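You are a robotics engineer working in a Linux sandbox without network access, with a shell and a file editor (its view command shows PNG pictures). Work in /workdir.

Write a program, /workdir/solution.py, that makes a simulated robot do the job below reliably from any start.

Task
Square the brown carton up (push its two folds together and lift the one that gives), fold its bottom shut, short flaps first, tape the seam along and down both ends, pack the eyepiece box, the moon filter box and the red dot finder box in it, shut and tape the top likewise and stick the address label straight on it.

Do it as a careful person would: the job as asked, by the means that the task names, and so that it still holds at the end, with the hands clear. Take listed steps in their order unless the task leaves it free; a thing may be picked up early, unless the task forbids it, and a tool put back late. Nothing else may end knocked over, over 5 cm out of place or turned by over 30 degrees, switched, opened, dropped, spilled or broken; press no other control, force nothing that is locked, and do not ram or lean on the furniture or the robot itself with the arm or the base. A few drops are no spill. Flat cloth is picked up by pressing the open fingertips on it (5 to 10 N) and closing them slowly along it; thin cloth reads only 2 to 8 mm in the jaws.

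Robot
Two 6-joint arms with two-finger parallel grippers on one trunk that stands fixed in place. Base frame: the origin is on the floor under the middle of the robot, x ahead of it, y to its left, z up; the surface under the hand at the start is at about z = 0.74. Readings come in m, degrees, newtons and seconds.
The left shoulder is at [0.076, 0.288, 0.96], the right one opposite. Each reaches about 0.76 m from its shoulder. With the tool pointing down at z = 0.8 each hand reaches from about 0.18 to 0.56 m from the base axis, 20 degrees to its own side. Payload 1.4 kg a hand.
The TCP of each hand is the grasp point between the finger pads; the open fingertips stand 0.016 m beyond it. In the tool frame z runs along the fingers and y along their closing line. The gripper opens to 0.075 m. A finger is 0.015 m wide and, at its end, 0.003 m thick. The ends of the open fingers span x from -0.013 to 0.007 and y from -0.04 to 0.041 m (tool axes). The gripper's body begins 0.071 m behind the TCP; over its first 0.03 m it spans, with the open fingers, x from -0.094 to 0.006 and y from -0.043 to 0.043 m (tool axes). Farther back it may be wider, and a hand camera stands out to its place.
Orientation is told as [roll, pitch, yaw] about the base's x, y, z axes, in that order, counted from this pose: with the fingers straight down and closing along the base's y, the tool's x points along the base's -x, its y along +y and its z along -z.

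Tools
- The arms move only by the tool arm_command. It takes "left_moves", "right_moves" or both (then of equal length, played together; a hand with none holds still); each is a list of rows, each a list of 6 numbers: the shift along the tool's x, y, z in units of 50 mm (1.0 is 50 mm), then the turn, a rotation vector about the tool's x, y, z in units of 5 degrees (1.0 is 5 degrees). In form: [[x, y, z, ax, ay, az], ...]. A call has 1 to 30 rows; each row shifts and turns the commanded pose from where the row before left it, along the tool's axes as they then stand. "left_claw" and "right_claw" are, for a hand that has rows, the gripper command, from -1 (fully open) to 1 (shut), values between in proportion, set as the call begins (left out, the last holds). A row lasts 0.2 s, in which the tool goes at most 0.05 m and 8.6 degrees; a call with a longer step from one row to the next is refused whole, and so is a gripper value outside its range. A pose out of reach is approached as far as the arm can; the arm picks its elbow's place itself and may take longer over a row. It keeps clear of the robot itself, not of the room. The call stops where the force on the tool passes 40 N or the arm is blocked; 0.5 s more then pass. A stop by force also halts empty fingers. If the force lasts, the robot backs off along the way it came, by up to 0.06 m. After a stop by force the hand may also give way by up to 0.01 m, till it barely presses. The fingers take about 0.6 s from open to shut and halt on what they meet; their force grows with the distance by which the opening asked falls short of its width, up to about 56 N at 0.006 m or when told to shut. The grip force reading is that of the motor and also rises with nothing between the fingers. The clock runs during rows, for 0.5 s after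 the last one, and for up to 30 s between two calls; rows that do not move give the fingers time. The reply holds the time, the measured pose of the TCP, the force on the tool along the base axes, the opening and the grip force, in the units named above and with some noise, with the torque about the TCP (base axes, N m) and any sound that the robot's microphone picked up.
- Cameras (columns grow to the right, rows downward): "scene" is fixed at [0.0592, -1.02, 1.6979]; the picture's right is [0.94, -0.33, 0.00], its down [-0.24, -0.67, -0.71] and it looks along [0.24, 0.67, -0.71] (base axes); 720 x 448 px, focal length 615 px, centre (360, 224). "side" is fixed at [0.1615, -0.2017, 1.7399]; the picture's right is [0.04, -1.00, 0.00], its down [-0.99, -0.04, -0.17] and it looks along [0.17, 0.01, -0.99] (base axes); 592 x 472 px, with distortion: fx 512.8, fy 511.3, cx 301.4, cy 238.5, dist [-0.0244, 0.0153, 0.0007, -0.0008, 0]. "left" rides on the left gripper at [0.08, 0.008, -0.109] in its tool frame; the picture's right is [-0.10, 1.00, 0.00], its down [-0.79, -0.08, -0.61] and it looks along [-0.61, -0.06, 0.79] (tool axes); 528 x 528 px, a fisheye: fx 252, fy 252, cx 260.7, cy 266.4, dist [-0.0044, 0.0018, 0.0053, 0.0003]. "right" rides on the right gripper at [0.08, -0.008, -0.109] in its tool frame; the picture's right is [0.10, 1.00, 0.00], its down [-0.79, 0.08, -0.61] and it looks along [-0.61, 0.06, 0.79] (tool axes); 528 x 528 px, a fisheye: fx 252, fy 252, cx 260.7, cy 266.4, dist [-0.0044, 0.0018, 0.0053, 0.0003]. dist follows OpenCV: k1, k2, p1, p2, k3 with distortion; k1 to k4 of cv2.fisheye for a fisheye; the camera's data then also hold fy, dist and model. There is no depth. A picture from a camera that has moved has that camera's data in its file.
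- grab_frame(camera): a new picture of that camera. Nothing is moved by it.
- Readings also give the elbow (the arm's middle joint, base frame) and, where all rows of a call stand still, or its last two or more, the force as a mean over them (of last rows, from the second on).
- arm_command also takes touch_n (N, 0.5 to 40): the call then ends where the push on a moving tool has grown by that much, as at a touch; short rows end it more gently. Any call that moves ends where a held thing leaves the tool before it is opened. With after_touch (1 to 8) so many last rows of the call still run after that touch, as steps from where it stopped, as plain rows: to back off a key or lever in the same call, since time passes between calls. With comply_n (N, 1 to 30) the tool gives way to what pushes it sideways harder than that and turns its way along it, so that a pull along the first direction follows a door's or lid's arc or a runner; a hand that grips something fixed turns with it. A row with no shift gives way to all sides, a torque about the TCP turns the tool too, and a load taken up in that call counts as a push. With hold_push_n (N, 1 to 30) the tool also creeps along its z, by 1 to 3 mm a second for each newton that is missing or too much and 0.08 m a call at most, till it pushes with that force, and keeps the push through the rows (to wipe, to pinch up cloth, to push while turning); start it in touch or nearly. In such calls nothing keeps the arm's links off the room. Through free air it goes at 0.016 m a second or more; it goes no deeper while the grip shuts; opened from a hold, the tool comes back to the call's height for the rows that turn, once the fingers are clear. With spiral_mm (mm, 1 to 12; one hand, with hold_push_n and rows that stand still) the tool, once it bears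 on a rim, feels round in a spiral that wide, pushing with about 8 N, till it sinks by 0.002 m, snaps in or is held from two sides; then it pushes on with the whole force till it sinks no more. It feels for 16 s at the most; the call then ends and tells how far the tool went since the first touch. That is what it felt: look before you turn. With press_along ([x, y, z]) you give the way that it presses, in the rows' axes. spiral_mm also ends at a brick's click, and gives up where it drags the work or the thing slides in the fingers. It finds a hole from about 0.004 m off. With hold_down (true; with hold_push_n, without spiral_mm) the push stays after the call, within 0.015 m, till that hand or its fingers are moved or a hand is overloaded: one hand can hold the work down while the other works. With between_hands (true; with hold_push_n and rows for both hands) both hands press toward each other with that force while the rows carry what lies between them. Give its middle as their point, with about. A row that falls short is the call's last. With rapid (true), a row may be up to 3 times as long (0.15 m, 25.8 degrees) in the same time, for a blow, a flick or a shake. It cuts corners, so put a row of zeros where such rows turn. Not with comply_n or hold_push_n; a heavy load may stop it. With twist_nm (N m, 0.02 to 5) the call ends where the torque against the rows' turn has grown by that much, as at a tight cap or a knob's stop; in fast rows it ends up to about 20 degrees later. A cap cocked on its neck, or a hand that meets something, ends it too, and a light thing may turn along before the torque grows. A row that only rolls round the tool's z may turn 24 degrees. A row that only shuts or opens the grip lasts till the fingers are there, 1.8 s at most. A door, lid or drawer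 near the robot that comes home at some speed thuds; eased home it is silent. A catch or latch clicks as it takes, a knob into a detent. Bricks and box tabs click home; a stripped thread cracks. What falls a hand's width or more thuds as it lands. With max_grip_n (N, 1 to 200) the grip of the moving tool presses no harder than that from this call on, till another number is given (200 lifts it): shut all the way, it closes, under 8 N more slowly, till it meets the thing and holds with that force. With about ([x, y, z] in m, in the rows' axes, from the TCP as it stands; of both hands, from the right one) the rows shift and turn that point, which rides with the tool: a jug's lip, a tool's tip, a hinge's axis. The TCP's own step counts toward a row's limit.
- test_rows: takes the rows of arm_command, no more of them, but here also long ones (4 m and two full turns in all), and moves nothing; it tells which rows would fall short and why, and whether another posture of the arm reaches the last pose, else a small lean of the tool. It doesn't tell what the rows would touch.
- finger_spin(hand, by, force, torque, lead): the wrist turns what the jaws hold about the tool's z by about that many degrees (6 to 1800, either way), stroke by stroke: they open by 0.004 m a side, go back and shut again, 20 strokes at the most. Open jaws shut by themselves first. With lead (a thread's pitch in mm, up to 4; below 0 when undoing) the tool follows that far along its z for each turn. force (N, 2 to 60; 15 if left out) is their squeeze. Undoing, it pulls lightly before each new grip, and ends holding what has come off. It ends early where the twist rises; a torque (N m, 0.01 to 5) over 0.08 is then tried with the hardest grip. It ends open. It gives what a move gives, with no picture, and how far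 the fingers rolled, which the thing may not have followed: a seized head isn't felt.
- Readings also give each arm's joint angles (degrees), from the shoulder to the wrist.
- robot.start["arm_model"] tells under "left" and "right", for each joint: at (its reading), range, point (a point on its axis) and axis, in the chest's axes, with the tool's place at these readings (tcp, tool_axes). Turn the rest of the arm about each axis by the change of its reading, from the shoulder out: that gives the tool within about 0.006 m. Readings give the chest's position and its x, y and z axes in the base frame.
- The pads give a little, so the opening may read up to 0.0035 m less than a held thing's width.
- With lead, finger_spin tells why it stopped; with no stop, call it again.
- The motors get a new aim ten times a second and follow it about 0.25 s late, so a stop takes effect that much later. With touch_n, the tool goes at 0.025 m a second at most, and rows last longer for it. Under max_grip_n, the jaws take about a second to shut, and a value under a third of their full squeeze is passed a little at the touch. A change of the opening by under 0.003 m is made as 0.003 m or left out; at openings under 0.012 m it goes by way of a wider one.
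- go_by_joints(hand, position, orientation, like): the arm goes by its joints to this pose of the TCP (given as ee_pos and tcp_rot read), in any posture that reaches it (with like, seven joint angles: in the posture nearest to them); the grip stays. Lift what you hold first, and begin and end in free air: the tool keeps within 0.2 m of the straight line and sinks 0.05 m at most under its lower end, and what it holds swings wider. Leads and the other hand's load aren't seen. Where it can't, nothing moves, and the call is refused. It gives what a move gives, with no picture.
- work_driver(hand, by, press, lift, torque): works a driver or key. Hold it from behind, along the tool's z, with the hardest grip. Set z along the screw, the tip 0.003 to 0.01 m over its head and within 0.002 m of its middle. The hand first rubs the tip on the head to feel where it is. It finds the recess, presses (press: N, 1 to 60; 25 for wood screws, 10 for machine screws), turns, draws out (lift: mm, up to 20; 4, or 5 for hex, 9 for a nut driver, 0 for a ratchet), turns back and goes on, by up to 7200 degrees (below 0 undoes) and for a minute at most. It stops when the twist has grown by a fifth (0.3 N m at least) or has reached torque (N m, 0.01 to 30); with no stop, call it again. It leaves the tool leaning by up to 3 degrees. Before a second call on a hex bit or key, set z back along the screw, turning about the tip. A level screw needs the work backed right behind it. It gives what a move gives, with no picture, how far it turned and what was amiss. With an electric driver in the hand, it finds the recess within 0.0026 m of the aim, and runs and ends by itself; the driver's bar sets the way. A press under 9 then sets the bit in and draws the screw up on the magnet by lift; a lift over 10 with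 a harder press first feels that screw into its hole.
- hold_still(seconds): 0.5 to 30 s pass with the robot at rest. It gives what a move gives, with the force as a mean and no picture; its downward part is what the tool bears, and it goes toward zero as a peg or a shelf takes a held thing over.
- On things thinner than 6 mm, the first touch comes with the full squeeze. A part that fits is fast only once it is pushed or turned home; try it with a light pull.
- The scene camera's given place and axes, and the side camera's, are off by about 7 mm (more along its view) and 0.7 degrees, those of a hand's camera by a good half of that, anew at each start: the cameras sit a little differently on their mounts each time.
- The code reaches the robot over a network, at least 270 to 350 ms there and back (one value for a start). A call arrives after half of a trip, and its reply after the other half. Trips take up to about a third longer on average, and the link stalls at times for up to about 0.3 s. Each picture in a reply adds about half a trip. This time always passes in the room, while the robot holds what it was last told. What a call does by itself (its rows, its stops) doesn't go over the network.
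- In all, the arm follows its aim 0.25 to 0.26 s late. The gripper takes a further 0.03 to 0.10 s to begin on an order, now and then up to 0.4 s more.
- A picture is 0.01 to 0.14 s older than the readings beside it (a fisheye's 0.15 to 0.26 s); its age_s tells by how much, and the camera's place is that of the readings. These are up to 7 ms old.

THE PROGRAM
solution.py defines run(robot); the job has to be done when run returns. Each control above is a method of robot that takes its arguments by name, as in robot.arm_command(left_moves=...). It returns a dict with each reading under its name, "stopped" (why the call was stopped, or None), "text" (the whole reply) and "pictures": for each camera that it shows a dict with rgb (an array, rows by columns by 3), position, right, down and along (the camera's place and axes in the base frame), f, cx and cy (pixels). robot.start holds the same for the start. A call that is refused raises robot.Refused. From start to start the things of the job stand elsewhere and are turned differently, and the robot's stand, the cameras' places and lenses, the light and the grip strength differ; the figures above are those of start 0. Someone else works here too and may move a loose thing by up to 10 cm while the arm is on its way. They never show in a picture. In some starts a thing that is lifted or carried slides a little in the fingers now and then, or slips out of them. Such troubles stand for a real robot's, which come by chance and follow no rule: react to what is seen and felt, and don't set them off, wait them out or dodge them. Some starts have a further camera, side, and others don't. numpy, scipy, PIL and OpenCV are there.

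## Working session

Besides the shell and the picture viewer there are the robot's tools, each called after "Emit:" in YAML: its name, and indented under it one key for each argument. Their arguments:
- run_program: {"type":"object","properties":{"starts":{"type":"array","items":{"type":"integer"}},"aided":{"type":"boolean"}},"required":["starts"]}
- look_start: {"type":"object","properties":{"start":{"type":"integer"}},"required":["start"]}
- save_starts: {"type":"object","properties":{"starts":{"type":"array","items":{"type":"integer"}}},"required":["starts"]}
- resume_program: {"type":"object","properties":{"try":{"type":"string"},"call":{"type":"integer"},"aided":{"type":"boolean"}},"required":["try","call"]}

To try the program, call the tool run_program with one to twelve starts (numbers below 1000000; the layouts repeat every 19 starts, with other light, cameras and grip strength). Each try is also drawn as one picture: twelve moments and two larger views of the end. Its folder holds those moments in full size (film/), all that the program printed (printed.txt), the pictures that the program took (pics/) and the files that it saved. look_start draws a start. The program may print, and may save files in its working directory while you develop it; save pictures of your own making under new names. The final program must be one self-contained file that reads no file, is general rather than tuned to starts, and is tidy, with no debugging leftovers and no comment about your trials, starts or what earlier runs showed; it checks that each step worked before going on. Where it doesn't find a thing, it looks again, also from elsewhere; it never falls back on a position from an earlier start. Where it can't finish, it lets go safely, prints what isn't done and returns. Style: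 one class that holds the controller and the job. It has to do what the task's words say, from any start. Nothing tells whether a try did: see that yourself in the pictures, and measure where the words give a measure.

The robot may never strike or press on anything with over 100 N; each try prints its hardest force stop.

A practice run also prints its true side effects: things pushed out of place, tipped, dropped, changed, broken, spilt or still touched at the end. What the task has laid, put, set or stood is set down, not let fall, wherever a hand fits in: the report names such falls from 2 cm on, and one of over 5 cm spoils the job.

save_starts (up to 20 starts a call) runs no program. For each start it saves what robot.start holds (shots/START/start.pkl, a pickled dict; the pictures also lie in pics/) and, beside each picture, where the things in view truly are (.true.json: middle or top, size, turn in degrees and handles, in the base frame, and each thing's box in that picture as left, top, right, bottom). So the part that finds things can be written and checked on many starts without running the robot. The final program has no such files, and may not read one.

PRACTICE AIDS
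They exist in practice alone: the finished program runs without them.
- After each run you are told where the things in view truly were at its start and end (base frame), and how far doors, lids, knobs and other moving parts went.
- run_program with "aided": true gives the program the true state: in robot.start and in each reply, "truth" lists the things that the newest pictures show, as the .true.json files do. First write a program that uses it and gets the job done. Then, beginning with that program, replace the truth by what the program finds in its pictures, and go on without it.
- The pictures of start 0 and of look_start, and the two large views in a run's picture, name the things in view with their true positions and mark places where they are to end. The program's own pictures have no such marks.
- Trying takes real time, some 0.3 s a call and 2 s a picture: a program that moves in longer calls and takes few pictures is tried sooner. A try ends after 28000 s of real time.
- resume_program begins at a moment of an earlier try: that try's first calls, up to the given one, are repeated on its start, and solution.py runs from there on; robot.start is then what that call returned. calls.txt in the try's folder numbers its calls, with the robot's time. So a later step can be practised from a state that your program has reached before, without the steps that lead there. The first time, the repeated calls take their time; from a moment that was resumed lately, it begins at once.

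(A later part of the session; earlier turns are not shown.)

```bash
cd /workdir; ls runs | tail -14; cat tools/s.sh tools/t.sh; cat dev/devjob.py; tools/s.sh 076_start127 0 600 200
```

```text
075_start115
075_start117
075_start118
075_start119
075_start120
075_start121
075_start123
075_start124
076_start125
076_start127
076_start128
076_start129
076_start130
076_start132
#!/bin/sh
# s.sh RUN_start [FROM TO] : only the summary lines of a trace
awk -v a=${2:-0} -v b=${3:-9999} '{ if (match($0,/^\[[0-9]+\]/)) n=substr($0,2,RLENGTH-2)+0; else if (n>=a && n<=b) print }' /workdir/runs/$1/trace.txt | grep -v "heard: rip" | sed -E "s/'//g; s/: /:/g; s/ guess.*//; s/\{.*(lB|fB|bB|rB|lT|fT|bT|rT).*\}/&/; s/cpu.*//; s/  +/ /g" | cut -c1-${4:-130}
#!/bin/sh
# t.sh RUN_start FROM TO : trace lines between two call numbers
awk -v a=$2 -v b=$3 '{ if (match($0,/^\[[0-9]+\]/)) n=substr($0,2,RLENGTH-2)+0; if (n>=a && n<=b) print }' /workdir/runs/$1/trace.txt | sed 's/ w0//g; s/-0\b/0/g' | cut -c1-${4:-190}
"""Development wrapper: logging, saved views, checkpoints."""
import sys, os, pickle, time, json, resource
sys.path.insert(0,'/workdir/dev')
from job import *
np.set_printoptions(precision=3,suppress=True,linewidth=200)
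def mm(v,k=1000): return ','.join(f'{x*k:.0f}' for x in np.ravel(v))
class Dev(Job):
    def __init__(s,robot):
        s.fake=type(robot).__name__=='Fake'; s.n=0; s.T={}; s.last={}; s.t0=time.process_time(); s.w0=time.time(); s.stage=None; s.scores=[]
        s.resumed=robot.start.get('time',1)>0.01 and os.path.exists('/workdir/dev/resume.txt')
        if s.resumed:
            tr,n=open('/workdir/dev/resume.txt').read().split(); s.__dict__.update(pickle.load(open(f'/workdir/runs/{tr}/state{n}.pkl','rb'))); s.robot=robot; s.last={}
            s.fake=type(robot).__name__=='Fake'; s.t0=time.process_time(); s.w0=time.time()
            if 'left_ee_pos' in robot.start: s.reading=robot.start
            [s.__dict__.setdefault(k,v) for k,v in dict(load=None,begun=(),failed=(),packed=[]).items()]
        else: super().__init__(robot)
        s.absorb(s.reading); s.changes()
    def absorb(s,r):
        s.seen=[]
        for t in r.get('truth') or []: k=t['name'].replace('brown carton ',''); s.T[k]=t; s.seen.append(k)
    def call(s,control,**k):
        r=super().call(control,**k); s.n+=1; s.absorb(r)
        if not s.fake:
            with open('log.pkl','ab') as f: pickle.dump((s.n,control,dict(s.aim),{k:v for k,v in r.items() if k!='pictures'}),f)
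            if control=='arm_command':
                s.note(s.state(),False)
                for l in r['text'].split('\n'):
                    if not l.startswith(('time','left_','right_','chest','left joints allow','right joints allow','stops so far')): s.note('     > '+l[:200],'rip' not in l)
        return r
    def note(s,txt,show=True):
        if show and (s.fake or txt.startswith(('UNFIN','CRASH','  label'))): print(txt)
        if not s.fake:
            with open('trace.txt','a') as f: f.write(txt+'\n')
    def caller(s):
        f=sys._getframe(1); o=[]
        while f: o.append(f.f_code.co_name); f=f.f_back
        return [n for n in o if n not in('caller','state','call','move','follow','carry_on','<genexpr>','withdraw','begin','approach','<dictcomp>')][0][:6]
    def state(s):
        o=f'[{s.n}] {s.reading["time"]:.0f} {s.caller()}'
        for h in HANDS:
            a=s.arm(h); e=forward(h,s.read_joints(h)).tcp-forward(h,s.aim[h]).tcp
            o+=f' |{h[0]} {mm(a.tcp)} e{mm(e)} F{mm(s.reading[h+"_force"],1)} w{s.reading[h+"_grip_width"]*1000:.0f}'
        for h in HANDS:
            H=s.hands[h].held; nm=H and (H.parts is gun_parts and 'red tape gun' or H.colour is None and 'address label' or [k for k,v in GOODS.items() if v[1]==H.colour][:1] and [k for k,v in GOODS.items() if v[1]==H.colour][0])
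            if nm and nm in s.seen:
                a=s.arm(h); t=s.T[nm]; o+=' held '+mm((vec(*t['centre'])-a.tcp)@a.axes-H.centre)
                if 'handles' in t: o+=' hd '+mm((vec(*t['handles'][0])-a.tcp)@a.axes-H.centre-H.axes@vec(-.093,-.018,0))
        return o+' '+s.changes()
    def changes(s):
        o=[]
        for k in s.seen:
            t=s.T[k]
            if k in('inside','back wall') or 'centre' not in t: continue
            v=(round(t['now']),) if 'now' in t else (*[round(x*1000) for x in t['centre']],round(t.get('yaw',0)),t.get('tilt',0))
            n='W' if k.endswith('wall') else (k[0]+k.split()[1][0].upper() if 'now' in t else {'brown carton':'C','red tape gun':'G'}.get(k,k[:5]))
            key=n if n=='W' else k
            if key not in s.last: s.last[key]=v
            if max(abs(a-b) for a,b in zip(v,s.last[key]))>1: o.append(n+'='+','.join(map(str,v))); s.last[key]=v
        return ' '.join(o)
    def view(s,camera):
        v=super().view(camera)
        if not s.fake:
            os.makedirs('my',exist_ok=True); p=dict(s.reading['pictures'][camera]); cv2.imwrite(f'my/{s.n:03d}_{camera}.png',p.pop('rgb')[...,::-1])
            pickle.dump((p,v.joints,v.readings,{k:s.T[k] for k in s.seen},s.things),open(f'my/{s.n:03d}_{camera}.pkl','wb'))
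        return v
    def mark(s,stage):
        s.stage=stage; s.note(f'== {s.n} {stage} t={s.reading["time"]:.0f} cpu={time.process_time()-s.t0:.0f} wall={time.time()-s.w0:.0f} mem={resource.getrusage(0).ru_maxrss//1024}')
        s.save()
    def save(s):
        import ctypes; ctypes.CDLL('libc.so.6').malloc_trim(0)
        if s.fake and isinstance(s.stage,int): os.makedirs('/tmp/dry',exist_ok=True); pickle.dump(s,open(f'/tmp/dry/{s.robot.n}_{s.stage}.pkl','wb'))
        if not s.fake: pickle.dump({k:({a:b for a,b in v.items() if a!='pictures'} if k=='reading' else v) for k,v in s.__dict__.items() if k not in('robot','located')},open(f'state{s.n}.pkl','wb'))
    def truth_carton(s):
        """centre, yaw and angles from the aided truth"""
        T=s.T; g=lambda k:vec(*T[k]['centre']); c=(g('brown carton')+g('back wall'))/2
        return c,T['brown carton']['yaw'],T['left wall']['now']
    def track(s,*g,**k):
        if s.fake:
            s.carton=g[0]; s.look(g[0].centre+.03*Z,k.get('sides',SIDES),k.get('away',.21)); return
        s.scores=[]
        try: return super().track(*g,**k)
        finally:
            try:
                c,yaw,W=s.truth_carton(); t=s.carton; fl={k[0]+k.split()[1][0].upper():round(v['now']) for k,v in s.T.items() if 'flap' in k and abs(v['now'])>4}
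                s.note(f'  track {s.n} sc{mm(s.scores,100)} at {mm(t.centre)} y{t.yaw:.0f} err {mm(t.centre-c)} y{wrapped(t.yaw-yaw,180):.1f} W{t.state[6]:.0f}/{W:.0f} fl {mm(t.state[7:11],1)} {fl} guess {mm(t.centre-g[0].centre)} y{t.yaw-g[0].yaw:.0f}')
            except Exception as e: s.note(f'  track ? {e!r}')
            s.save()
    def find(s,name,hand):
        if s.fake: s.look(s.things[name].centre,{hand:SIDES[hand]},.17); return
        try: super().find(name,hand)
        finally: s.cmp('find',name); s.save()
    def aim_at(s,name,reach):
        if s.fake: s.settle({reach:reach.steps[0]}); return s.things[name]
        r=None
        try: r=super().aim_at(name,reach); return r
        finally: s.cmp(f'stayed {r is not None}',name,f' aim {mm((s.located[0].centre-s.things[name].centre)[:2])} y{s.located[0].yaw-s.things[name].yaw:.0f}')
    def stow(s,name):
        if s.fake:
            s.find(name,LEFT); s.lower_in(name); s.track(s.carton,sides={LEFT:Z}); s.packed.append(ZERO); del s.things[name]; return
        try: super().stow(name)
        finally:
            c,yaw,W=s.truth_carton(); A=turn(Z,s.carton.yaw+wrapped(yaw-s.carton.yaw,180)); t=s.T[name]
            s.note(f"  stowed {s.n} {name[:3]} sc{s.located[1]*100:.0f} seen {mm(s.packed[-1][:2]) if s.packed else ''} true {mm(((vec(*t['centre'])-c)@A)[:2])} z{(t['centre'][2]-TABLE)*1000:.0f} y{wrapped(t['yaw']-yaw,90):.0f} t{t.get('tilt',0)}")
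    def cmp(s,what,name,more=''):
        t=s.things[name]; T=s.T.get({'gun':'red tape gun','feeder':'address label'}.get(name,name))
        s.note(f'  {what} {s.n} {name[:4]} sc{s.located[1]*100:.0f} at {mm(t.centre)} y{t.yaw:.0f}'+(f' err {mm(t.centre-T["centre"])} y{wrapped(t.yaw-T["yaw"],180):.1f}' if T else '')+more)
    def grip(s,hand,*a):
        r=super().grip(hand,*a)
        if hand.held and not s.fake: s.view(hand.name)
        if s.fake and hand.held: s.reading[hand.name+'_grip_width']=r=hand.width
        return r
    def check_hold(s):
        if not s.fake: super().check_hold()
    def find_carton(s,*a):
        r=super().find_carton(*a); s.scores.append(r[1]); return r
    def sight(s,views):
        t=super().sight(views); loc=t.locate
        def locate(*a,**k): r=loc(*a,**k); s.located=r; return r
        t.locate=locate; return t
    def taped(s):
        if s.fake: s.track(s.carton); return True
        red=Sight.redder; L=[]
        def spy(*a): L.append(red(*a)); return 1
        Sight.redder=spy; c=s.carton
        try: super().taped()
        finally: Sight.redder=red
        s.note('  taped '+mm(L,100)); return min(L)>.2
    def shows_label(s,label,sight):
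        if s.fake: return False
        r=super().shows_label(label,sight); s.note(f'  shows {r}'); return r
    def check_label(s):
        if s.fake: return
        try: super().check_label()
        finally:
            t=s.T['address label'] if 'address label' in s.T else None; l,sc=s.located
            s.note(f'  label sc{sc:.2f} skew {wrapped(l.yaw-s.carton.yaw-90,180):.1f} at {mm((l.centre-s.carton.centre)@s.carton.axes)}'+(f' true skew {wrapped(t["yaw"]-s.T["brown carton"]["yaw"]-90,180):.1f} z{mm(t["foot_top_z"])}' if t else ''))
    def survey(s):
        if s.fake:
            s.things.update(pickle.load(open('/workdir/dev/layouts.pkl','rb'))[s.robot.n%19]); c=s.things['sign'].centre+vec(-.385,.63,0)
            s.things.update(table=Thing(table_parts,c),wall=Thing(wall_parts,c)); return
        try: super().survey()
        finally:
            o='  survey'
            for k,n in(('eyepiece box',)*2,('gun','red tape gun'),('feeder','address label')):
                if n in s.T and k in s.things: o+=f' {k[:3]} {mm(s.things[k].centre[:2]-s.T[n]["centre"][:2])} y{wrapped(s.things[k].yaw-s.T[n]["yaw"],180):.0f}'
            if 'carton' in s.things: o+=f' car {mm((s.carton.centre-s.truth_carton()[0])[:2])} sign {mm(s.things["sign"].centre[:2])}'
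            s.note(o)
    def begin(s,*reaches):
        d=lambda r:'-' if r.axes is None else f'{r.hand.name[0]}{r.cost:.1f}/t{np.degrees(np.arccos(-r.axes[2,2])):.0f}a{np.degrees(np.arctan2(-r.axes[1,2],-r.axes[0,2])):.0f}c{np.degrees(np.arctan2(r.axes[1,0],r.axes[0,0])):.0f}'
        s.note(f'  {s.n} {s.caller()} '+' '.join(map(d,reaches)),99>max(r.cost for r in reaches)>(4 if s.fake else 7))
        super().begin(*reaches)
    def face(s,*a):
        n=s.n; super().face(*a)
        if s.n==n: s.note(f'UNFIN no look {n} {s.caller()}')
    def follow(s,steps,*a,**k):
        if s.fake: steps={r:[x._replace(force=ZERO) for x in (p[:1] if s.caller()=='push_f' and len(p)==2 else p)] for r,p in steps.items()}
        return super().follow(steps,*a,**k)
    def go(s,first=None,last=99):
        """steps by index, from the one after the saved stage"""
        S=s.steps(); first=(s.stage+1 if isinstance(s.stage,int) else 0) if first is None else first
        for i in range(first,min(last+1,len(S))):
            try:
                if not s.do(*S[i]): s.note(f'UNFINISHED {i} {S[i][0]}'); return False
            except Exception as e:
                import traceback; s.note(traceback.format_exc(),False); s.note(f'CRASH {i}: {e!r} at '+' < '.join(f'{f.name}:{f.lineno}' for f in traceback.extract_tb(e.__traceback__)[::-1][:4])); return False
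            s.mark(i)
        return True
    def let_go(s):
        e=sys.exc_info()[1]; s.note(f'  let go at {s.n}',False)
        if not s.fake: print('   at',s.n)
        if s.fake: raise KeyError('dry')
        super().let_go()
    def swing(s,cartons,pivot,*a):
        s.note(f'  swing to {mm(cartons[-1].centre)} y{cartons[-1].yaw:.0f}'); super().swing(cartons,pivot,*a)
    def bend(s,ways,seconds):
        ang=Fold.angle
        def spy(f,p):
            a=ang(f,p)
            if not s.fake: s.note(f'[{s.n}]   est {a:.0f} eff {f.effort:.1f} bias {mm(f.bias@f.carton.boxes[f.flap].axes)}',False)
            return a
        Fold.angle=spy
        try: super().bend(ways,seconds)
        finally: Fold.angle=ang
    def roll_onto_top(s,gun,*a):
        try: super().roll_onto_top(gun,*a)
        except Unfinished:
            if not s.fake: raise
    def roll_off_top(s,gun,e):
        if s.fake: return s.roll(gun,[e])
        try: super().roll_off_top(gun,e)
        finally: s.note(f'  edge {s.n} bias {mm(gun.bias@s.carton.axes)}',False)
    def true_roller(s):
        T=s.T; g=lambda k:vec(*T[k]['centre'])
        c=(g('brown carton')+g('back wall'))/2; x=unit((g('left wall')-g('right wall'))*(X+Y)); x*=np.sign(x[1]); A=np.column_stack([x,np.cross(Z,x),Z]); c[2]=s.carton.centre[2]
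        G=s.held(RIGHT).axes; gc=g('red tape gun'); w=vec(*T['red tape gun']['handles'][0])-gc
        G=Rotation.align_vectors([unit(w)],[unit(G@vec(-.093,-.018,0))])[0].as_matrix()@G
        return (gc+G@ROLLER-c)@A
    def line_up(s,*guns):
        if s.fake: return s.face(s.where(guns[0],guns[0].steps[0])+.04*Z,{LEFT: heading(s.carton.yaw) + 0.8 * Z}, 0.2)
        s.view(RIGHT); s.save(); c,g,sc,r=super().line_up(*guns); b=(r-s.carton.centre)@s.carton.axes
        o=f'  lineup {s.n} sc{mm(sc,100)} seen {mm((g.centre-c.centre)@c.axes-b)} turn {mm(g.state[3:6],1)}'
        if 'red tape gun' in s.T: o+=f' true {mm(s.true_roller()-b)}'
        s.note(o)
    def fix(s,i,v): s.carton=s.carton.changed(i,v)
 survey eye 3,-8 y0 gun -3,-1 y-0 fee 1,-7 y-1 car 1,-3 sign 642,-195
== 16 0 t=15 
 16 drag l1.1/t18a120c30 r0.3/t9a-90c-90
 track 24 sc61 at 401,-224,746 y-98 err 2,-4,-0 y-0.7 W2/2 fl 0,0,0,0 {}
 24 push_f l6.8/t30a75c172 r4.4/t6a-98c172
 track 36 sc48,48 at 391,-293,813 y-98 err 1,-19,6 y-0.8 W67/58 fl 0,0,0,0 {}
 36 overbe l0.3/t54a90c180 r2.6/t0a-180c-110
 track 46 sc46,46 at 400,-300,787 y-95 err -0,-3,-0 y-0.4 W35/35 fl 0,0,0,0 {}
 46 push_f l0.2/t30a85c175 r0.6/t6a-95c175
 track 61 sc44,45,50,51 at 397,-311,807 y-93 err -1,-8,-0 y-1.2 W58/58 fl 0,0,0,0 {}
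 61 overbe l0.4/t54a90c180 r3.9/t0a-180c-111
 track 71 sc47,47 at 398,-272,818 y-93 err -3,-4,-0 y-0.6 W87/88 fl 0,0,0,0 {}
== 71 1 t=262 
 71 stand_ l3.1/t49a-0c-0 r0.1/t18a150c-134
 track 85 sc50,22,50,23 at 435,-186,866 y132 err 7,-13,0 y-1.0 W88/95 fl 5,0,1,1 {}
== 85 2 t=319 
 85 bend l0.9/t36a82c24 r1.4/t54a-112c-148
 > stopped in row 4 (left hand):the held thing left the tool; the commanded pose is now the measured one
 track 105 sc60 at 437,-189,866 y134 err -2,-6,0 y-1.1 W85/84 fl 4,12,0,2 {lB:11}
 let go at 105
 track 110 sc61 at 438,-189,866 y134 err -1,-6,0 y-1.0 W85/84 fl 4,12,0,3 {lB:11}
 110 bend l3.6/t36a176c-129 r0.4/t54a-124c119
 track 125 sc51 at 442,-192,866 y138 err 6,-9,0 y-0.2 W85/88 fl 5,56,-2,2 {lB:60}
 125 bend r11.9/t54a-124c-142 l0.2/t18a150c150
 track 139 sc49,49 at 455,-206,866 y139 err 3,-7,0 y-1.0 W87/89 fl 5,58,-2,11 {lB:60, rB:25}
 let go at 139
 track 144 sc47,47 at 456,-207,866 y139 err 4,-7,0 y-1.1 W86/89 fl 6,58,-2,14 {lB:60, rB:25}
 144 bend r15.1/t54a-124c-180 l0.4/t27a150c-147
 track 158 sc51 at 484,-238,866 y143 err 3,-8,0 y-0.1 W86/86 fl 5,60,-3,22 {lB:60, rB:23}
 let go at 158
 track 163 sc49,49 at 483,-237,866 y142 err 2,-6,0 y-0.6 W86/86 fl 5,61,-4,21 {lB:60, rB:23}
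 163 bend r18.6/t27a-130c-102 l0.6/t54a101c-147
 track 184 sc53 at 487,-224,866 y148 err 2,-2,0 y-0.7 W86/86 fl 2,62,-3,31 {lB:59, rB:33}
 184 bend l16.5/t63a136c165 r14.3/t27a-170c147
 > stopped in row 3 (left hand):the arm was blocked (hand on something outside); the commanded pose is now the measured one
 track 204 sc62 at 483,-225,866 y148 err 1,-7,0 y-0.2 W87/87 fl 0,72,-3,75 {lB:73, rB:77}
 204 bend l18.5/t81a132c47 r19.9/t18a-150c134
 > stopped in row 3 (left hand):the arm was blocked (hand on something outside); the commanded pose is now the measured one
 track 220 sc50 at 487,-228,866 y148 err 1,-6,0 y-0.9 W88/87 fl 4,37,-4,57 {lB:86, rB:77}
 let go at 220
 track 225 sc50 at 486,-227,866 y148 err 1,-4,0 y-0.8 W88/87 fl 4,38,-4,57 {lB:86, rB:77}
 225 bend l16.6/t63a136c165 r10.1/t18a-120c-59
 > stopped in row 2 (left hand):the arm was blocked (hand on something outside); the commanded pose is now the measured one
 track 249 sc50 at 484,-224,866 y146 err 1,-3,0 y-0.8 W88/87 fl 1,76,-3,76 {lB:74, rB:77}
 249 bend l17.0/t54a124c142 r21.3/t18a-150c149
 track 265 sc58 at 463,-206,866 y143 err 2,-7,0 y-1.2 W87/87 fl 3,83,-3,92 {lB:86, rB:97}
== 265 3 t=656 
 swing to 400,-150,866 y129
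 265 swing l0.7/t45a154c61 r2.7/t72a-109c146
 track 281 sc55 at 407,-152,866 y129 err 2,-5,0 y-0.2 W88/87 fl 2,86,-3,92 {lB:86, rB:96}
 281 bend l1.9/t54a101c150 r0.2/t63a-100c69
 track 303 sc59 at 404,-156,866 y127 err 3,-10,0 y-1.5 W88/88 fl 51,83,1,95 {lB:86, bB:53, rB:96}
 303 bend r1.4/t27a-170c118 l0.1/t45a116c160
 track 318 sc61 at 402,-156,866 y127 err 3,-9,0 y-0.7 W88/87 fl 53,85,50,94 {lB:90, fB:50, bB:52, rB:96}
== 318 4 t=768 
 find 321 gun sc49 at 456,-506,769 y-1 err -4,-16,0 y-1.4
 321 park l0.5/t18a180c-180
 322 take r2.5/t0a-180c180
 stayed True 327 gun sc60 at 456,-506,769 y-1 err -4,-16,0 y-1.4 aim 1,10 y1
 333 put rinf/t0a32c180
 find 343 gun sc71 at 447,-480,769 y75 err -2,-2,0 y-0.0
 343 park l0.0/t18a180c-180
 344 take r2.4/t10a-180c-0
 stayed True 349 gun sc73 at 447,-480,769 y75 err -2,-2,0 y-0.0 aim 1,-5 y-0
 354 lay_ta r1.5/t10a179c0 l0.8/t30a127c127
 lineup 361 sc39,46 seen 1,-11,2 turn 1,0,1 true -2,4,2
 361 lay_ta l0.8/t30a127c127
 lineup 377 sc49,38 seen 18,7,-2 turn 1,0,-1 true -1,5,3
 377 lay_ta l2.1/t72a90c163
 > heard:snap
 edge 387 bias 6,-6,2
 > heard:snap
 397 put rinf/t10a179c0
 track 408 sc56 at 405,-153,866 y127 err 3,-9,0 y-0.9 W87/88 fl 90,90,89,90 {lB:91, fB:90, bB:90, rB:96}
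 taped 0,1,1,1,3,67,77,50,51,43
 let go at 408
 > right hand out of reach, approached as far as the arm can:row 3 (row 3:joint 4 at its end (1 is at the shoulder); short by 0.012 m and 0.0 degrees)
 > right hand out of reach, approached as far as the arm can:row 1 (row 1:joint 4 at its end (1 is at the shoulder); short by 0.013 m and 1.0 degrees)
 track 416 sc56 at 405,-151,866 y127 err 3,-7,0 y-1.1 W88/88 fl 89,90,89,90 {lB:91, fB:90, bB:90, rB:96}
 track 420 sc59 at 404,-151,866 y127 err 2,-7,0 y-1.0 W88/88 fl 89,90,84,90 {lB:91, fB:90, bB:90, rB:96}
 taped 0,0,2,3,2,53,54,50,54,50
 find 423 gun sc58 at 450,-483,769 y74 err -3,-6,0 y-0.8
 423 park l0.3/t18a180c-149
 424 take r6.3/t10a-180c-0
 stayed True 430 gun sc77 at 450,-483,769 y74 err -3,-6,0 y-0.8 aim 3,-0 y-0
 435 lay_ta r7.5/t10a179c0 l1.0/t30a127c127
 lineup 443 sc45,50 seen 1,-1,5 turn 1,0,1 true -2,5,0
 443 lay_ta l1.0/t30a127c127
 lineup 461 sc40,36 seen -19,5,1 turn -0,0,-1 true 2,9,1
 461 lay_ta l2.1/t72a90c163
 edge 471 bias 5,-4,2
 > heard:snap
 480 put rinf/t10a179c0
 track 491 sc53 at 410,-155,866 y127 err 3,-10,0 y-1.3 W87/88 fl 92,90,80,90 {lB:91, fB:90, bB:90, rB:96}
 taped 63,60,63,66,58,66,77,53,49,45
== 491 5 t=1067 
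 swing to 490,-140,818 y-80
 491 swing l0.5/t54a112c-171 r1.0/t63a-100c126
 track 510 sc57,19 at 499,-146,818 y-78 err 2,-8,-0 y-0.1 W91/87 fl 0,0,0,0 {lB:90, fB:90, bB:90, rB:95}
== 510 6 t=1119 
 510 stand_ l3.7/t35a-0c-0 r0.5/t27a-150c78
 track 525 sc60,24 at 382,-102,793 y123 err 0,-10,1 y-0.4 W93/87 fl 2,0,-0,-0 {lB:90, fB:90, bB:90, rB:94}
== 525 7 t=1159 
 find 528 eyep sc69 at 454,235,771 y31 err 2,-16,0 y-1.2
 528 park r0.4/t36a-168c66
 529 take l0.5/t13a-90c90
 stayed True 534 eyep sc56 at 454,235,771 y31 err 2,-16,0 y-1.2 aim 1,-2 y-0
 > stopped in row 6 (left hand):the held thing left the tool; the commanded pose is now the measured one
 stowed 540 eye sc56 seen true 255,-235 z31 y-4 t0
 let go at 540
 track 547 sc58 at 382,-101,793 y122 err 0,-9,1 y-1.0 W94/87 fl 2,1,0,-3 {lB:90, fB:90, bB:90, rB:94}
 find 550 eyep sc70 at 441,234,771 y28 err 1,-16,0 y-1.0
 550 park r0.4/t36a-168c80
 551 take l6.4/t13a-90c90
 stayed True 555 eyep sc54 at 441,234,771 y28 err 1,-16,0 y-1.0 aim -6,9 y3
 560 lower_ l6.5/t13a-92c90
 stayed True 565 cart sc47 at 382,-101,793 y122 aim 1,4 y0
 track 573 sc50,50 at 381,-90,793 y123 err 1,2,1 y-0.4 W91/87 fl 3,-0,2,-4 {lB:90, fB:90, bB:90, rB:94}
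 stowed 573 eye sc34 seen 5,-24 true -2,-23 z26 y-2 t0
== 573 8 t=1226 
 find 576 moon sc52 at 387,200,762 y31 err -6,-13,0 y-1.3
 576 park r0.1/t27a-170c77
 577 take l4.7/t0a-180c90
 stayed True 581 moon sc56 at 387,200,762 y31 err -6,-13,0 y-1.3 aim 8,-1 y1
 stowed 589 moo sc56 seen 5,-24 true 251,-170 z31 y-2 t90
 let go at 589
 track 594 sc60 at 381,-100,793 y122 err 0,-8,1 y-0.8 W93/87 fl 3,1,-0,-3 {lB:90, fB:90, bB:90, rB:94}
```

```bash
cd /workdir; cat src/c_vision.py
```

```text
# ---------------------------------------------------------------- pictures

COLOURS = {"blue": (200, 245, 0.35), "green": (100, 170, 0.3), "orange": (16, 29, 0.7), "red": (-15, 14, 0.5)}
FAINT_EDGE, AREA = 0.025, 0.3
ON_TABLE = vec(0.01, 0.01, 0, 5)


def sample(image, pixels):
    flat = np.float32(pixels).reshape(-1, 2)
    grid = np.vstack([flat, np.zeros((-len(flat) % 512 + 512, 2), np.float32)]).reshape(-1, 512, 2)
    values = cv2.remap(image, grid, None, cv2.INTER_LINEAR).reshape(-1, *image.shape[2:])
    return values[:len(flat)].reshape(pixels.shape[:-1] + image.shape[2:])


def blur(image, sigma):
    return cv2.GaussianBlur(image, (0, 0), sigma)


def gradients(image):
    return [cv2.Sobel(image, -1, dx, 1 - dx, ksize=3, scale=1 / 8).reshape(*image.shape[:2], -1) for dx in (1, 0)]


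class View:
    """A picture and its camera, whose true pose differs from the given one by a shift and a rotation vector."""

    def __init__(self, name, picture, joints):
        self.name, self.rgb, self.joints = name, picture["rgb"], joints
        self.fisheye = picture.get("model") == "fisheye"
        self.lens = vec(*picture.get("dist", [0] * 5))
        self.focus = vec(picture["f"], picture.get("fy", picture["f"]))
        self.middle = vec(picture["cx"], picture["cy"])
        self.given_eye = vec(*picture["position"])
        self.given_axes = Rotation.from_matrix(np.column_stack([picture[k] for k in ("right", "down", "along")]))
        self.error = np.zeros(6)
        self.gradient = gradients(blur(np.log(np.float32(self.rgb) + 15), 0.7))
        self.hsv = cv2.cvtColor(blur(np.float32(self.rgb) / 255, 0.7), cv2.COLOR_RGB2HSV)
        self.free, self.fields = None, {}

    @property
    def eye(self):
        return self.given_eye + self.error[:3]

    @property
    def axes(self):
        return (Rotation.from_rotvec(self.error[3:]) * self.given_axes).as_matrix()

    def nudged(self, step):
        other = copy.copy(self)
        other.error = self.error + step
        return other

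    def project(self, points):
        x, y, z = np.moveaxis((points - self.eye.astype(points.dtype)) @ self.axes.astype(points.dtype), -1, 0)
        k = self.lens.astype(points.dtype)
        if self.fisheye:
            radius = np.hypot(x, y) + 1e-9
            angle = np.arctan2(radius, z)
            scale = angle * np.polyval([k[3], k[2], k[1], k[0], 1], angle * angle) / radius
            x, y = x * scale, y * scale
        else:
            x, y = x / np.maximum(z, 0.01), y / np.maximum(z, 0.01)
            square = np.minimum(x * x + y * y, 2)
            scale = np.polyval([k[4], k[1], k[0], 1], square) + 2 * k[2] * y + 2 * k[3] * x
            x, y = x * scale + k[3] * square, y * scale + k[2] * square
        return np.stack([x, y], -1) * self.focus.astype(points.dtype) + self.middle.astype(points.dtype)

    def rays(self, pixels):
        """Directions, in the camera's own axes, that fall on the pixels."""
        guess = (pixels - self.middle) / self.focus
        for _ in range(6):
            angle = norm(guess)[:, None] if self.fisheye else np.arctan(norm(guess))[:, None]
            rays = np.hstack([unit(guess) * np.sin(angle), np.cos(angle)])
            guess = guess + (pixels - self.project(self.eye + rays @ self.axes.T)) / self.focus
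        return rays

    def mask(self, centres, radii):
        """Marks the pixels that are neither outside the lens's circle nor covered by the spheres."""
        self.free = np.zeros(self.rgb.shape[:2], np.uint8)
        self.free[4:-4, 4:-4] = 1
        if self.fisheye:
            self.free[norm(np.moveaxis(np.indices(self.free.shape)[::-1], 0, -1) - self.middle) > 1.07 * self.focus[0]] = 0
        far = norm(centres - self.eye)
        shown = (far > radii + 0.025) & ((centres - self.eye) @ self.axes[:, 2] > 0.1 * far)
        for (u, v), size in zip(self.project(centres[shown]), radii[shown] / far[shown] * self.focus[0]):
            cv2.circle(self.free, (int(u), int(v)), int(1.1 * size + 7), 0, -1)

    def sees(self, points, boxes=()):
        seen = sample(self.free, self.project(points)) > 0
        seen[seen] = ~hidden(points[seen], self.eye, boxes)
        return seen

    def sees_edges(self, edges, boxes):
        facing = dot(edges[:, 2:], (self.eye - edges[:, 0])[:, None]).max(1) > 0
        facing[facing] = self.sees(edges[facing, 0], boxes)
        return facing

    def coloured(self, colour):
        if colour not in self.fields:
            hue, saturation, value = np.moveaxis(self.hsv, -1, 0)
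            if colour == "white":
                mask = (saturation < 0.27) & (value > 0.6 * np.percentile(value, 98))
            else:
                low, high, least = COLOURS[colour]
                mask = ((hue - low) % 360 < high - low) & (saturation > least) & (value > 0.08)
            self.fields[colour] = cv2.morphologyEx(np.float32(mask), cv2.MORPH_CLOSE, np.ones((5, 5), np.uint8))
        return self.fields[colour]

    def crossings(self, points, ways):
        """Pixels of edge points and the directions across their edges."""
        pixels = self.project(points)
        return pixels, unit(self.project(points + 0.002 * ways) - pixels)[..., ::-1] * np.float32((1, -1))

    def edge_fit(self, points, ways, colour, sigma):
        """How well the picture's edges, smeared by sigma pixels, run through the points along their ways."""
        if (colour, sigma) not in self.fields:
            across, down = gradients(0.3 * blur(self.coloured(colour), 1)) if colour else self.gradient
            weight = self.free / ((across ** 2 + down ** 2).sum(2) + 2 * FAINT_EDGE ** 2)
            field = np.dstack([(across ** 2 - down ** 2).sum(2) * weight, 2 * (across * down).sum(2) * weight])
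            self.fields[colour, sigma] = (blur(field, sigma) - blur(field, 3 * sigma)) * sigma
        pixels, normals = self.crossings(points, ways)
        field = sample(self.fields[colour, sigma], pixels)
        nx, ny = normals[..., 0], normals[..., 1]
        return field[..., 0] * (nx * nx - ny * ny) + field[..., 1] * 2 * nx * ny

    def nearest_edges(self, pixels, normals, reach):
        """Offset along each normal to the likeliest edge within reach, and its strength from 0 to 1."""
        offsets = np.arange(-reach - 1, reach + 1.1, 0.5 if reach < 4 else 1.0)
        tangents = normals[:, ::-1] * vec(1, -1)
        spots = (pixels[:, None, None] + offsets[:, None, None] * normals[:, None, None]
                 + vec(-3, 0, 3)[:, None] * tangents[:, None, None])
        gx, gy = (sample(image, spots) for image in self.gradient)
        nx, ny = np.float32(normals.T)[..., None, None, None]
        steep = np.maximum(norm((gx * nx + gy * ny).mean(2)) - 0.7 * norm(gx * ny - gy * nx).mean(2), 0)
        steep *= sample(self.free, spots[:, :, 1])
        before, here, after = steep[:, :-2], steep[:, 1:-1], steep[:, 2:]
        strength = ((here >= before) & (here > after)) * here ** 2 / (here ** 2 + FAINT_EDGE ** 2)
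        strength *= np.exp(-0.5 * (offsets[1:-1] / (0.6 * reach)) ** 2)
        vertex = 0.5 * (before - after) / np.minimum(before - 2 * here + after, -1e-9) * (offsets[1] - offsets[0])
        best = np.arange(len(pixels)), strength.argmax(1)
        return offsets[1:-1][best[1]] + np.clip(vertex[best], -1, 1), strength[best]


class Calibration:
    """For each arm the joints' offsets and the camera's mounting error, then the fixed camera's error."""

    FIRST = {LEFT: 0, RIGHT: 12, "scene": 24}

    def __init__(self):
        arm = np.r_[np.radians([1.5, 3, 3, 3.5, 2, 3]), [0.003, 0.003, 0.004], np.radians([0.35] * 3)]
        self.mean = np.zeros(30)
        self.spread = np.diag(np.r_[arm, arm, [0.007] * 3, np.radians([0.6] * 3)] ** 2)
        for hand in HANDS:  # Amid the workspace the offsets turn the tool but hardly shift it.
            arm, effect = forward(hand, inverse(hand, vec(0.3, 0.15 * SIDE[hand], 0.93), TOOL_DOWN)), np.zeros((3, 30))
            effect[:, self.FIRST[hand]:][:, :6] = levers(arm, arm.tcp).T
            self.update(effect, np.zeros(3), 0.003 ** 2 * np.eye(3))

    def offsets(self, hand):
        return self.mean[self.FIRST[hand]:][:6]

    def effect(self, view):
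        """How the view's error depends on the calibration."""
        rows, first = np.zeros((6, 30)), self.FIRST[view.name]
        if view.name in HANDS:
            arm = forward(view.name, view.joints)
            rows[:, first:first + 6] = np.hstack([levers(arm, view.given_eye), arm.spindles]).T
            rows[:, first + 6:first + 12] = np.kron(np.eye(2), arm.axes)
        else:
            rows[:, first:] = np.eye(6)
        return rows

    def update(self, effect, observed, noise):
        gain = self.spread @ effect.T @ np.linalg.inv(effect @ self.spread @ effect.T + noise)
        self.mean = self.mean + gain @ (observed - effect @ self.mean)
        self.spread = self.spread - gain @ effect @ self.spread

    def learn_mounting(self, views):
        """Finds the open fingertips, which stay dark in all pictures of one hand's camera."""
        view = views[0].nudged(-views[0].error)
        arm = forward(view.name, view.joints)
        brightest = np.max([each.hsv[..., 2] for each in views], 0)
        mounting = self.effect(view) * (np.arange(30) % 12 >= 6)
        for side in (-1, 1):
            tip = arm.tcp + arm.axes @ vec(0.007, side * (OPEN / 2 + 0.0015), TIP)
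            expected = view.project(tip)
            u, v = expected.astype(int) - 18
            patch = cv2.resize(brightest[v:v + 44, u:u + 36], None, fx=4, fy=4, interpolation=cv2.INTER_CUBIC)
            dark = patch < (np.percentile(patch, 10) + np.median(patch[:24])) / 2
            labels = cv2.connectedComponents(np.uint8(dark))[1]
            rows, columns = np.nonzero(labels == np.argmax(np.bincount(labels[-1], dark[-1])))
            found = vec(u + columns[rows < rows.min() + 8].mean() / 4 - 0.4, v + rows.min() / 4 - 1)
            if norm(found - expected) < 17:
                slopes = np.column_stack([view.nudged(step).project(tip) - expected for step in 1e-5 * np.eye(6)]) / 1e-5
                self.update(slopes @ mounting, found - expected, 0.7 ** 2 * np.eye(2))


class Sight:
    """Pictures of one unchanged scene, and what is known about their cameras' errors."""

    def __init__(self, views, calibration):
        self.views = views
        self.effect = np.vstack([calibration.effect(view) for view in views])
        slack = [np.r_[[0.0015] * 3, [0.005] * 3] * (1 if view.name in HANDS else 0.2) for view in views]
        self.slack = np.diag(np.concatenate(slack) ** 2)
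        self.certainty = np.linalg.inv(self.effect @ calibration.spread @ self.effect.T + self.slack)
        self.errors = self.effect @ calibration.mean
        self.views = self.with_errors(self.errors)

    def with_errors(self, errors):
        return [view.nudged(error - view.error) for view, error in zip(self.views, errors.reshape(-1, 6))]

    def teach(self, calibration):
        calibration.update(self.effect, self.errors, self.slack)

    @staticmethod
    def solve(certainty, drift, slopes, misses, weights, scale):
        """One robust Gauss-Newton step; drift is how far the unknowns already are from their prior."""
        step = np.zeros(len(drift))
        for _ in range(4):
            weighted = slopes.T * (weights / (1 + ((misses - slopes @ step) / scale) ** 2) ** 2)
            total = weighted @ slopes + certainty
            step = np.linalg.solve(total, weighted @ misses - certainty @ drift)
        return step, total

    def tie(self):
        """Turns the views so that the rays to the same features meet."""
        finder, features, pairs = cv2.SIFT_create(900, contrastThreshold=0.015), [], []
        for view in self.views:
            points, looks = finder.detectAndCompute(cv2.cvtColor(view.rgb, cv2.COLOR_RGB2GRAY),
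                                                    cv2.erode(view.free, np.ones((7, 7), np.uint8)))
            pixels = vec(*[point.pt for point in points]) - 0.25
            features.append((pixels, view.rays(pixels), np.sqrt(looks / looks.sum(1, keepdims=True))))
        for (i, a), (j, b) in itertools.combinations(enumerate(features), 2):
            unlike = 1 - a[2] @ b[2].T
            match, two = unlike.argmin(1), np.partition(unlike, 1, axis=1)[:, :2]
            good = (two[:, 0] < 0.6 * two[:, 1]) & (unlike.argmin(0)[match] == np.arange(len(match)))
            good &= norm(a[0] - b[0][match]) > 5
            if good.any() and norm(self.views[i].eye - self.views[j].eye) > 0.05:
                pairs.append((i, j, a[1][good], b[1][match[good]]))

        def skew(first, second, first_rays, second_rays):
            base, a, b = unit(second.eye - first.eye), first_rays @ first.axes.T, second_rays @ second.axes.T
            return 250 * dot(cross(base, a), b) / np.sqrt(2 - (a @ base) ** 2 - (b @ base) ** 2)

        errors, steps = self.errors, 1e-6 * np.eye(6)
        for scale in (16, 10, 6, 3, 1.5, 1.5):
            views, slopes, misses, weights = self.with_errors(errors), [], [], []
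            for i, j, *rays in pairs:
                miss = skew(views[i], views[j], *rays)
                slope = np.zeros((len(miss), len(views), 6))
                slope[:, i] = np.transpose([skew(views[i].nudged(step), views[j], *rays) - miss for step in steps])
                slope[:, j] = np.transpose([skew(views[i], views[j].nudged(step), *rays) - miss for step in steps])
                slopes.append(slope.reshape(len(miss), -1) / 1e-6)
                misses.append(-miss)
                weights.append(np.full(len(miss), 1 / scale ** 2 / (1 + len(miss) / 20)))
            step, total = self.solve(self.certainty, errors - self.errors, np.vstack(slopes), np.concatenate(misses),
                                     np.concatenate(weights), scale)
            errors = errors + step
        self.errors, self.certainty, self.views = errors, total, self.with_errors(errors)

    def share(self, points, colour, boxes=()):
        """The share of the sightings of the points in which they have the colour."""
        seen = [sample(view.coloured(colour), view.project(points[view.sees(points, boxes)])) for view in self.views]
        return np.concatenate(seen + [[0]]).mean()

    def redder(self, points, beside, normal):
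        """By how much all points of a face are redder than those beside them, in the view that shows that best."""
        contrasts = [0.0]
        for view in self.views:
            if unit(view.eye - points[0]) @ normal > 0.15 and view.sees(np.vstack([points, beside])).all():
                inner, outer = (np.log(sample(view.rgb, view.project(each)) + 10.0) @ vec(1, 0, -1) for each in (points, beside))
                contrasts.append(inner.min() - np.median(outer))
        return max(contrasts)

    def spot(self, colour, radius, low, high):
        """The place within the bounds that has the colour, that far around, in the most views."""
        grid = np.mgrid[tuple(slice(a, b + 1e-6, 0.008) for a, b in zip(low, high))].reshape(3, -1).T
        votes, voters = 0, 0.5
        for view in self.views:
            pixels = view.project(grid)
            size = radius * view.focus[0] / np.clip(norm((vec(*low) + high) / 2 - view.eye), 0.3, 2)
            free = sample(view.free, pixels)
            votes, voters = votes + free * sample(blur(view.coloured(colour), 0.6 * size), pixels), voters + free
        return grid[np.argmax(votes / voters)]

    def scan(self, thing, index, values, others=()):
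        """The thing with that one of the values in its state which fits the edges best."""
        def agreement(guess):
            edges, total = outline.of(guess), 0
            for view in self.views:
                seen = edges[view.sees_edges(edges, guess.boxes + list(others))]
                total += view.edge_fit(seen[:, 0], seen[:, 1], None, 2).sum()
            return total

        outline = Outline(thing, 0.012)
        return max((thing.changed(index, value) for value in values), key=agreement)

    def search(self, thing, spans, others=(), count=3):
        """Likely places of the thing within (x, y, yaw) of where it is, each after its score."""
        size = max(norm(box.centre - thing.centre) + norm(box.half) for box in thing.boxes)
        edges = Outline(thing, np.clip(size / 8, 0.008, 0.05)).of(thing)
        *shifts, yaws = (np.linspace(-span, span, 2 * int(np.ceil(span / step)) + 1)
                         for span, step in zip(spans, (0.007, 0.007, np.degrees(0.009 / size))))
        shifts = np.float32([(x, y, 0) for x, y in itertools.product(*shifts)])
        scores = np.zeros((len(yaws), len(shifts)))
        nearest = sorted(self.views, key=lambda view: -view.sees(edges[:, 0]).mean() / norm(thing.centre - view.eye))[:5]
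        for row, yaw in zip(scores, yaws):
            twist, turned = turn(Z, yaw), thing.changed(3, thing.yaw + yaw)
            moved = edges @ twist.T
            moved[:, 0] += thing.centre - twist @ thing.centre
            for view in nearest:
                seen = np.float32(moved[view.sees_edges(moved, turned.boxes + list(others))])
                sigma = max(1.5, round(0.0045 * view.focus[0] / norm(thing.centre - view.eye)))
                row += view.edge_fit(seen[:, 0] + shifts[:, None], seen[:, 1], thing.colour, sigma).sum(1)
                if thing.colour and len(seen):
                    face = np.float32(turned.face[view.sees(turned.face, turned.boxes + list(others))])
                    row += AREA * len(seen) / (len(face) + 5) * sample(view.coloured(thing.colour), view.project(face + shifts[:, None])).sum(1)
        found = []
        for _ in range(count):
            i, j = np.unravel_index(scores.argmax(), scores.shape)
            found.append((scores[i, j], thing.changed(slice(4), np.r_[thing.centre + shifts[j], thing.yaw + yaws[i]])))
            scores[np.ix_(np.radians(abs(yaws - yaws[i])) * size < 0.02, norm(shifts - shifts[j]) < 0.015)] = -np.inf
        return found

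    def fit(self, things, spreads, others=(), reaches=(7, 5, 4, 3, 2), keep=False):
        """Fits things and cameras to the edges. Returns the things and how much of each one's outline was found."""
        outlines = [Outline(thing, 0.009) for thing in things]
        free = [np.flatnonzero(spread) for spread in spreads]
        firsts = np.cumsum([len(self.errors)] + [len(indices) for indices in free])
        prior = np.concatenate([self.errors] + [thing.state[indices] for thing, indices in zip(things, free)])
        certainty = np.diag(np.concatenate([0 * self.errors] + [vec(*s)[i] ** -2 for s, i in zip(spreads, free)]))
        certainty[:firsts[0], :firsts[0]] = self.certainty
        unknowns = prior
        for reach in reaches:
            views = self.with_errors(unknowns[:firsts[0]])
            boxes = [box for thing in things for box in thing.boxes] + list(others)
            slopes, misses, weights, scores = [], [], [], []
            for thing, outline, indices, first in zip(things, outlines, free, firsts):
                edges, found = outline.of(thing), [[0] * 10]
                moved = [outline.of(thing.changed(i, thing.state[i] + 1e-5))[:, 0] for i in indices]
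                for k, view in enumerate(views):
                    seen = view.sees_edges(edges, boxes)
                    if seen.sum() < 5:
                        continue
                    points = edges[seen, 0]
                    pixels, normals = view.crossings(points, edges[seen, 1])
                    zoom = np.clip(view.focus[0] / np.median(norm(points - view.eye)) / 800, 1, 2.2)
                    miss, strength = view.nearest_edges(pixels, normals, round(reach * zoom))
                    slope = np.zeros((len(points), len(prior)))
                    for column, step in enumerate(1e-5 * np.eye(6), 6 * k):
                        slope[:, column] = dot(view.nudged(step).project(points) - pixels, normals) / 1e-5
                    for column, places in enumerate(moved, first):
                        slope[:, column] = dot(view.project(places[seen]) - pixels, normals) / 1e-5
                    slopes.append(slope / zoom)
                    misses.append(miss / zoom)
                    weights.append(strength * 0.3)
                    found.append(strength)
                scores.append(np.concatenate(found).mean())
            if not slopes:
                return things, scores
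            step, total = self.solve(certainty, unknowns - prior, np.vstack(slopes), np.concatenate(misses),
                                     np.concatenate(weights), reach / 2.5)
            unknowns = unknowns + step
            things = [thing.changed(i, unknowns[first:][:len(i)]) for thing, i, first in zip(things, free, firsts)]
        if keep:
            self.errors = unknowns[:firsts[0]]
            self.certainty = np.linalg.inv(np.linalg.inv(total)[:firsts[0], :firsts[0]])
            self.views = self.with_errors(self.errors)
        return things, scores

    def locate(self, guesses, spans, spread=ON_TABLE, others=(), count=3):
        """The best fit of a thing within (x, y, yaw) of one of the guesses, and its score."""
        likely = sorted((pair for guess in guesses for pair in self.search(guess, spans, others, count)), key=lambda pair: -pair[0])
        found = []
        for _, guess in likely[:count]:
            (thing,), (score,) = self.fit([guess], [spread], others)
            if thing.colour:
                score *= min(1, 0.2 + self.share(thing.face, thing.colour, thing.boxes + list(others)))
            found.append((thing, score))
        return max(found, key=lambda pair: pair[1])
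```

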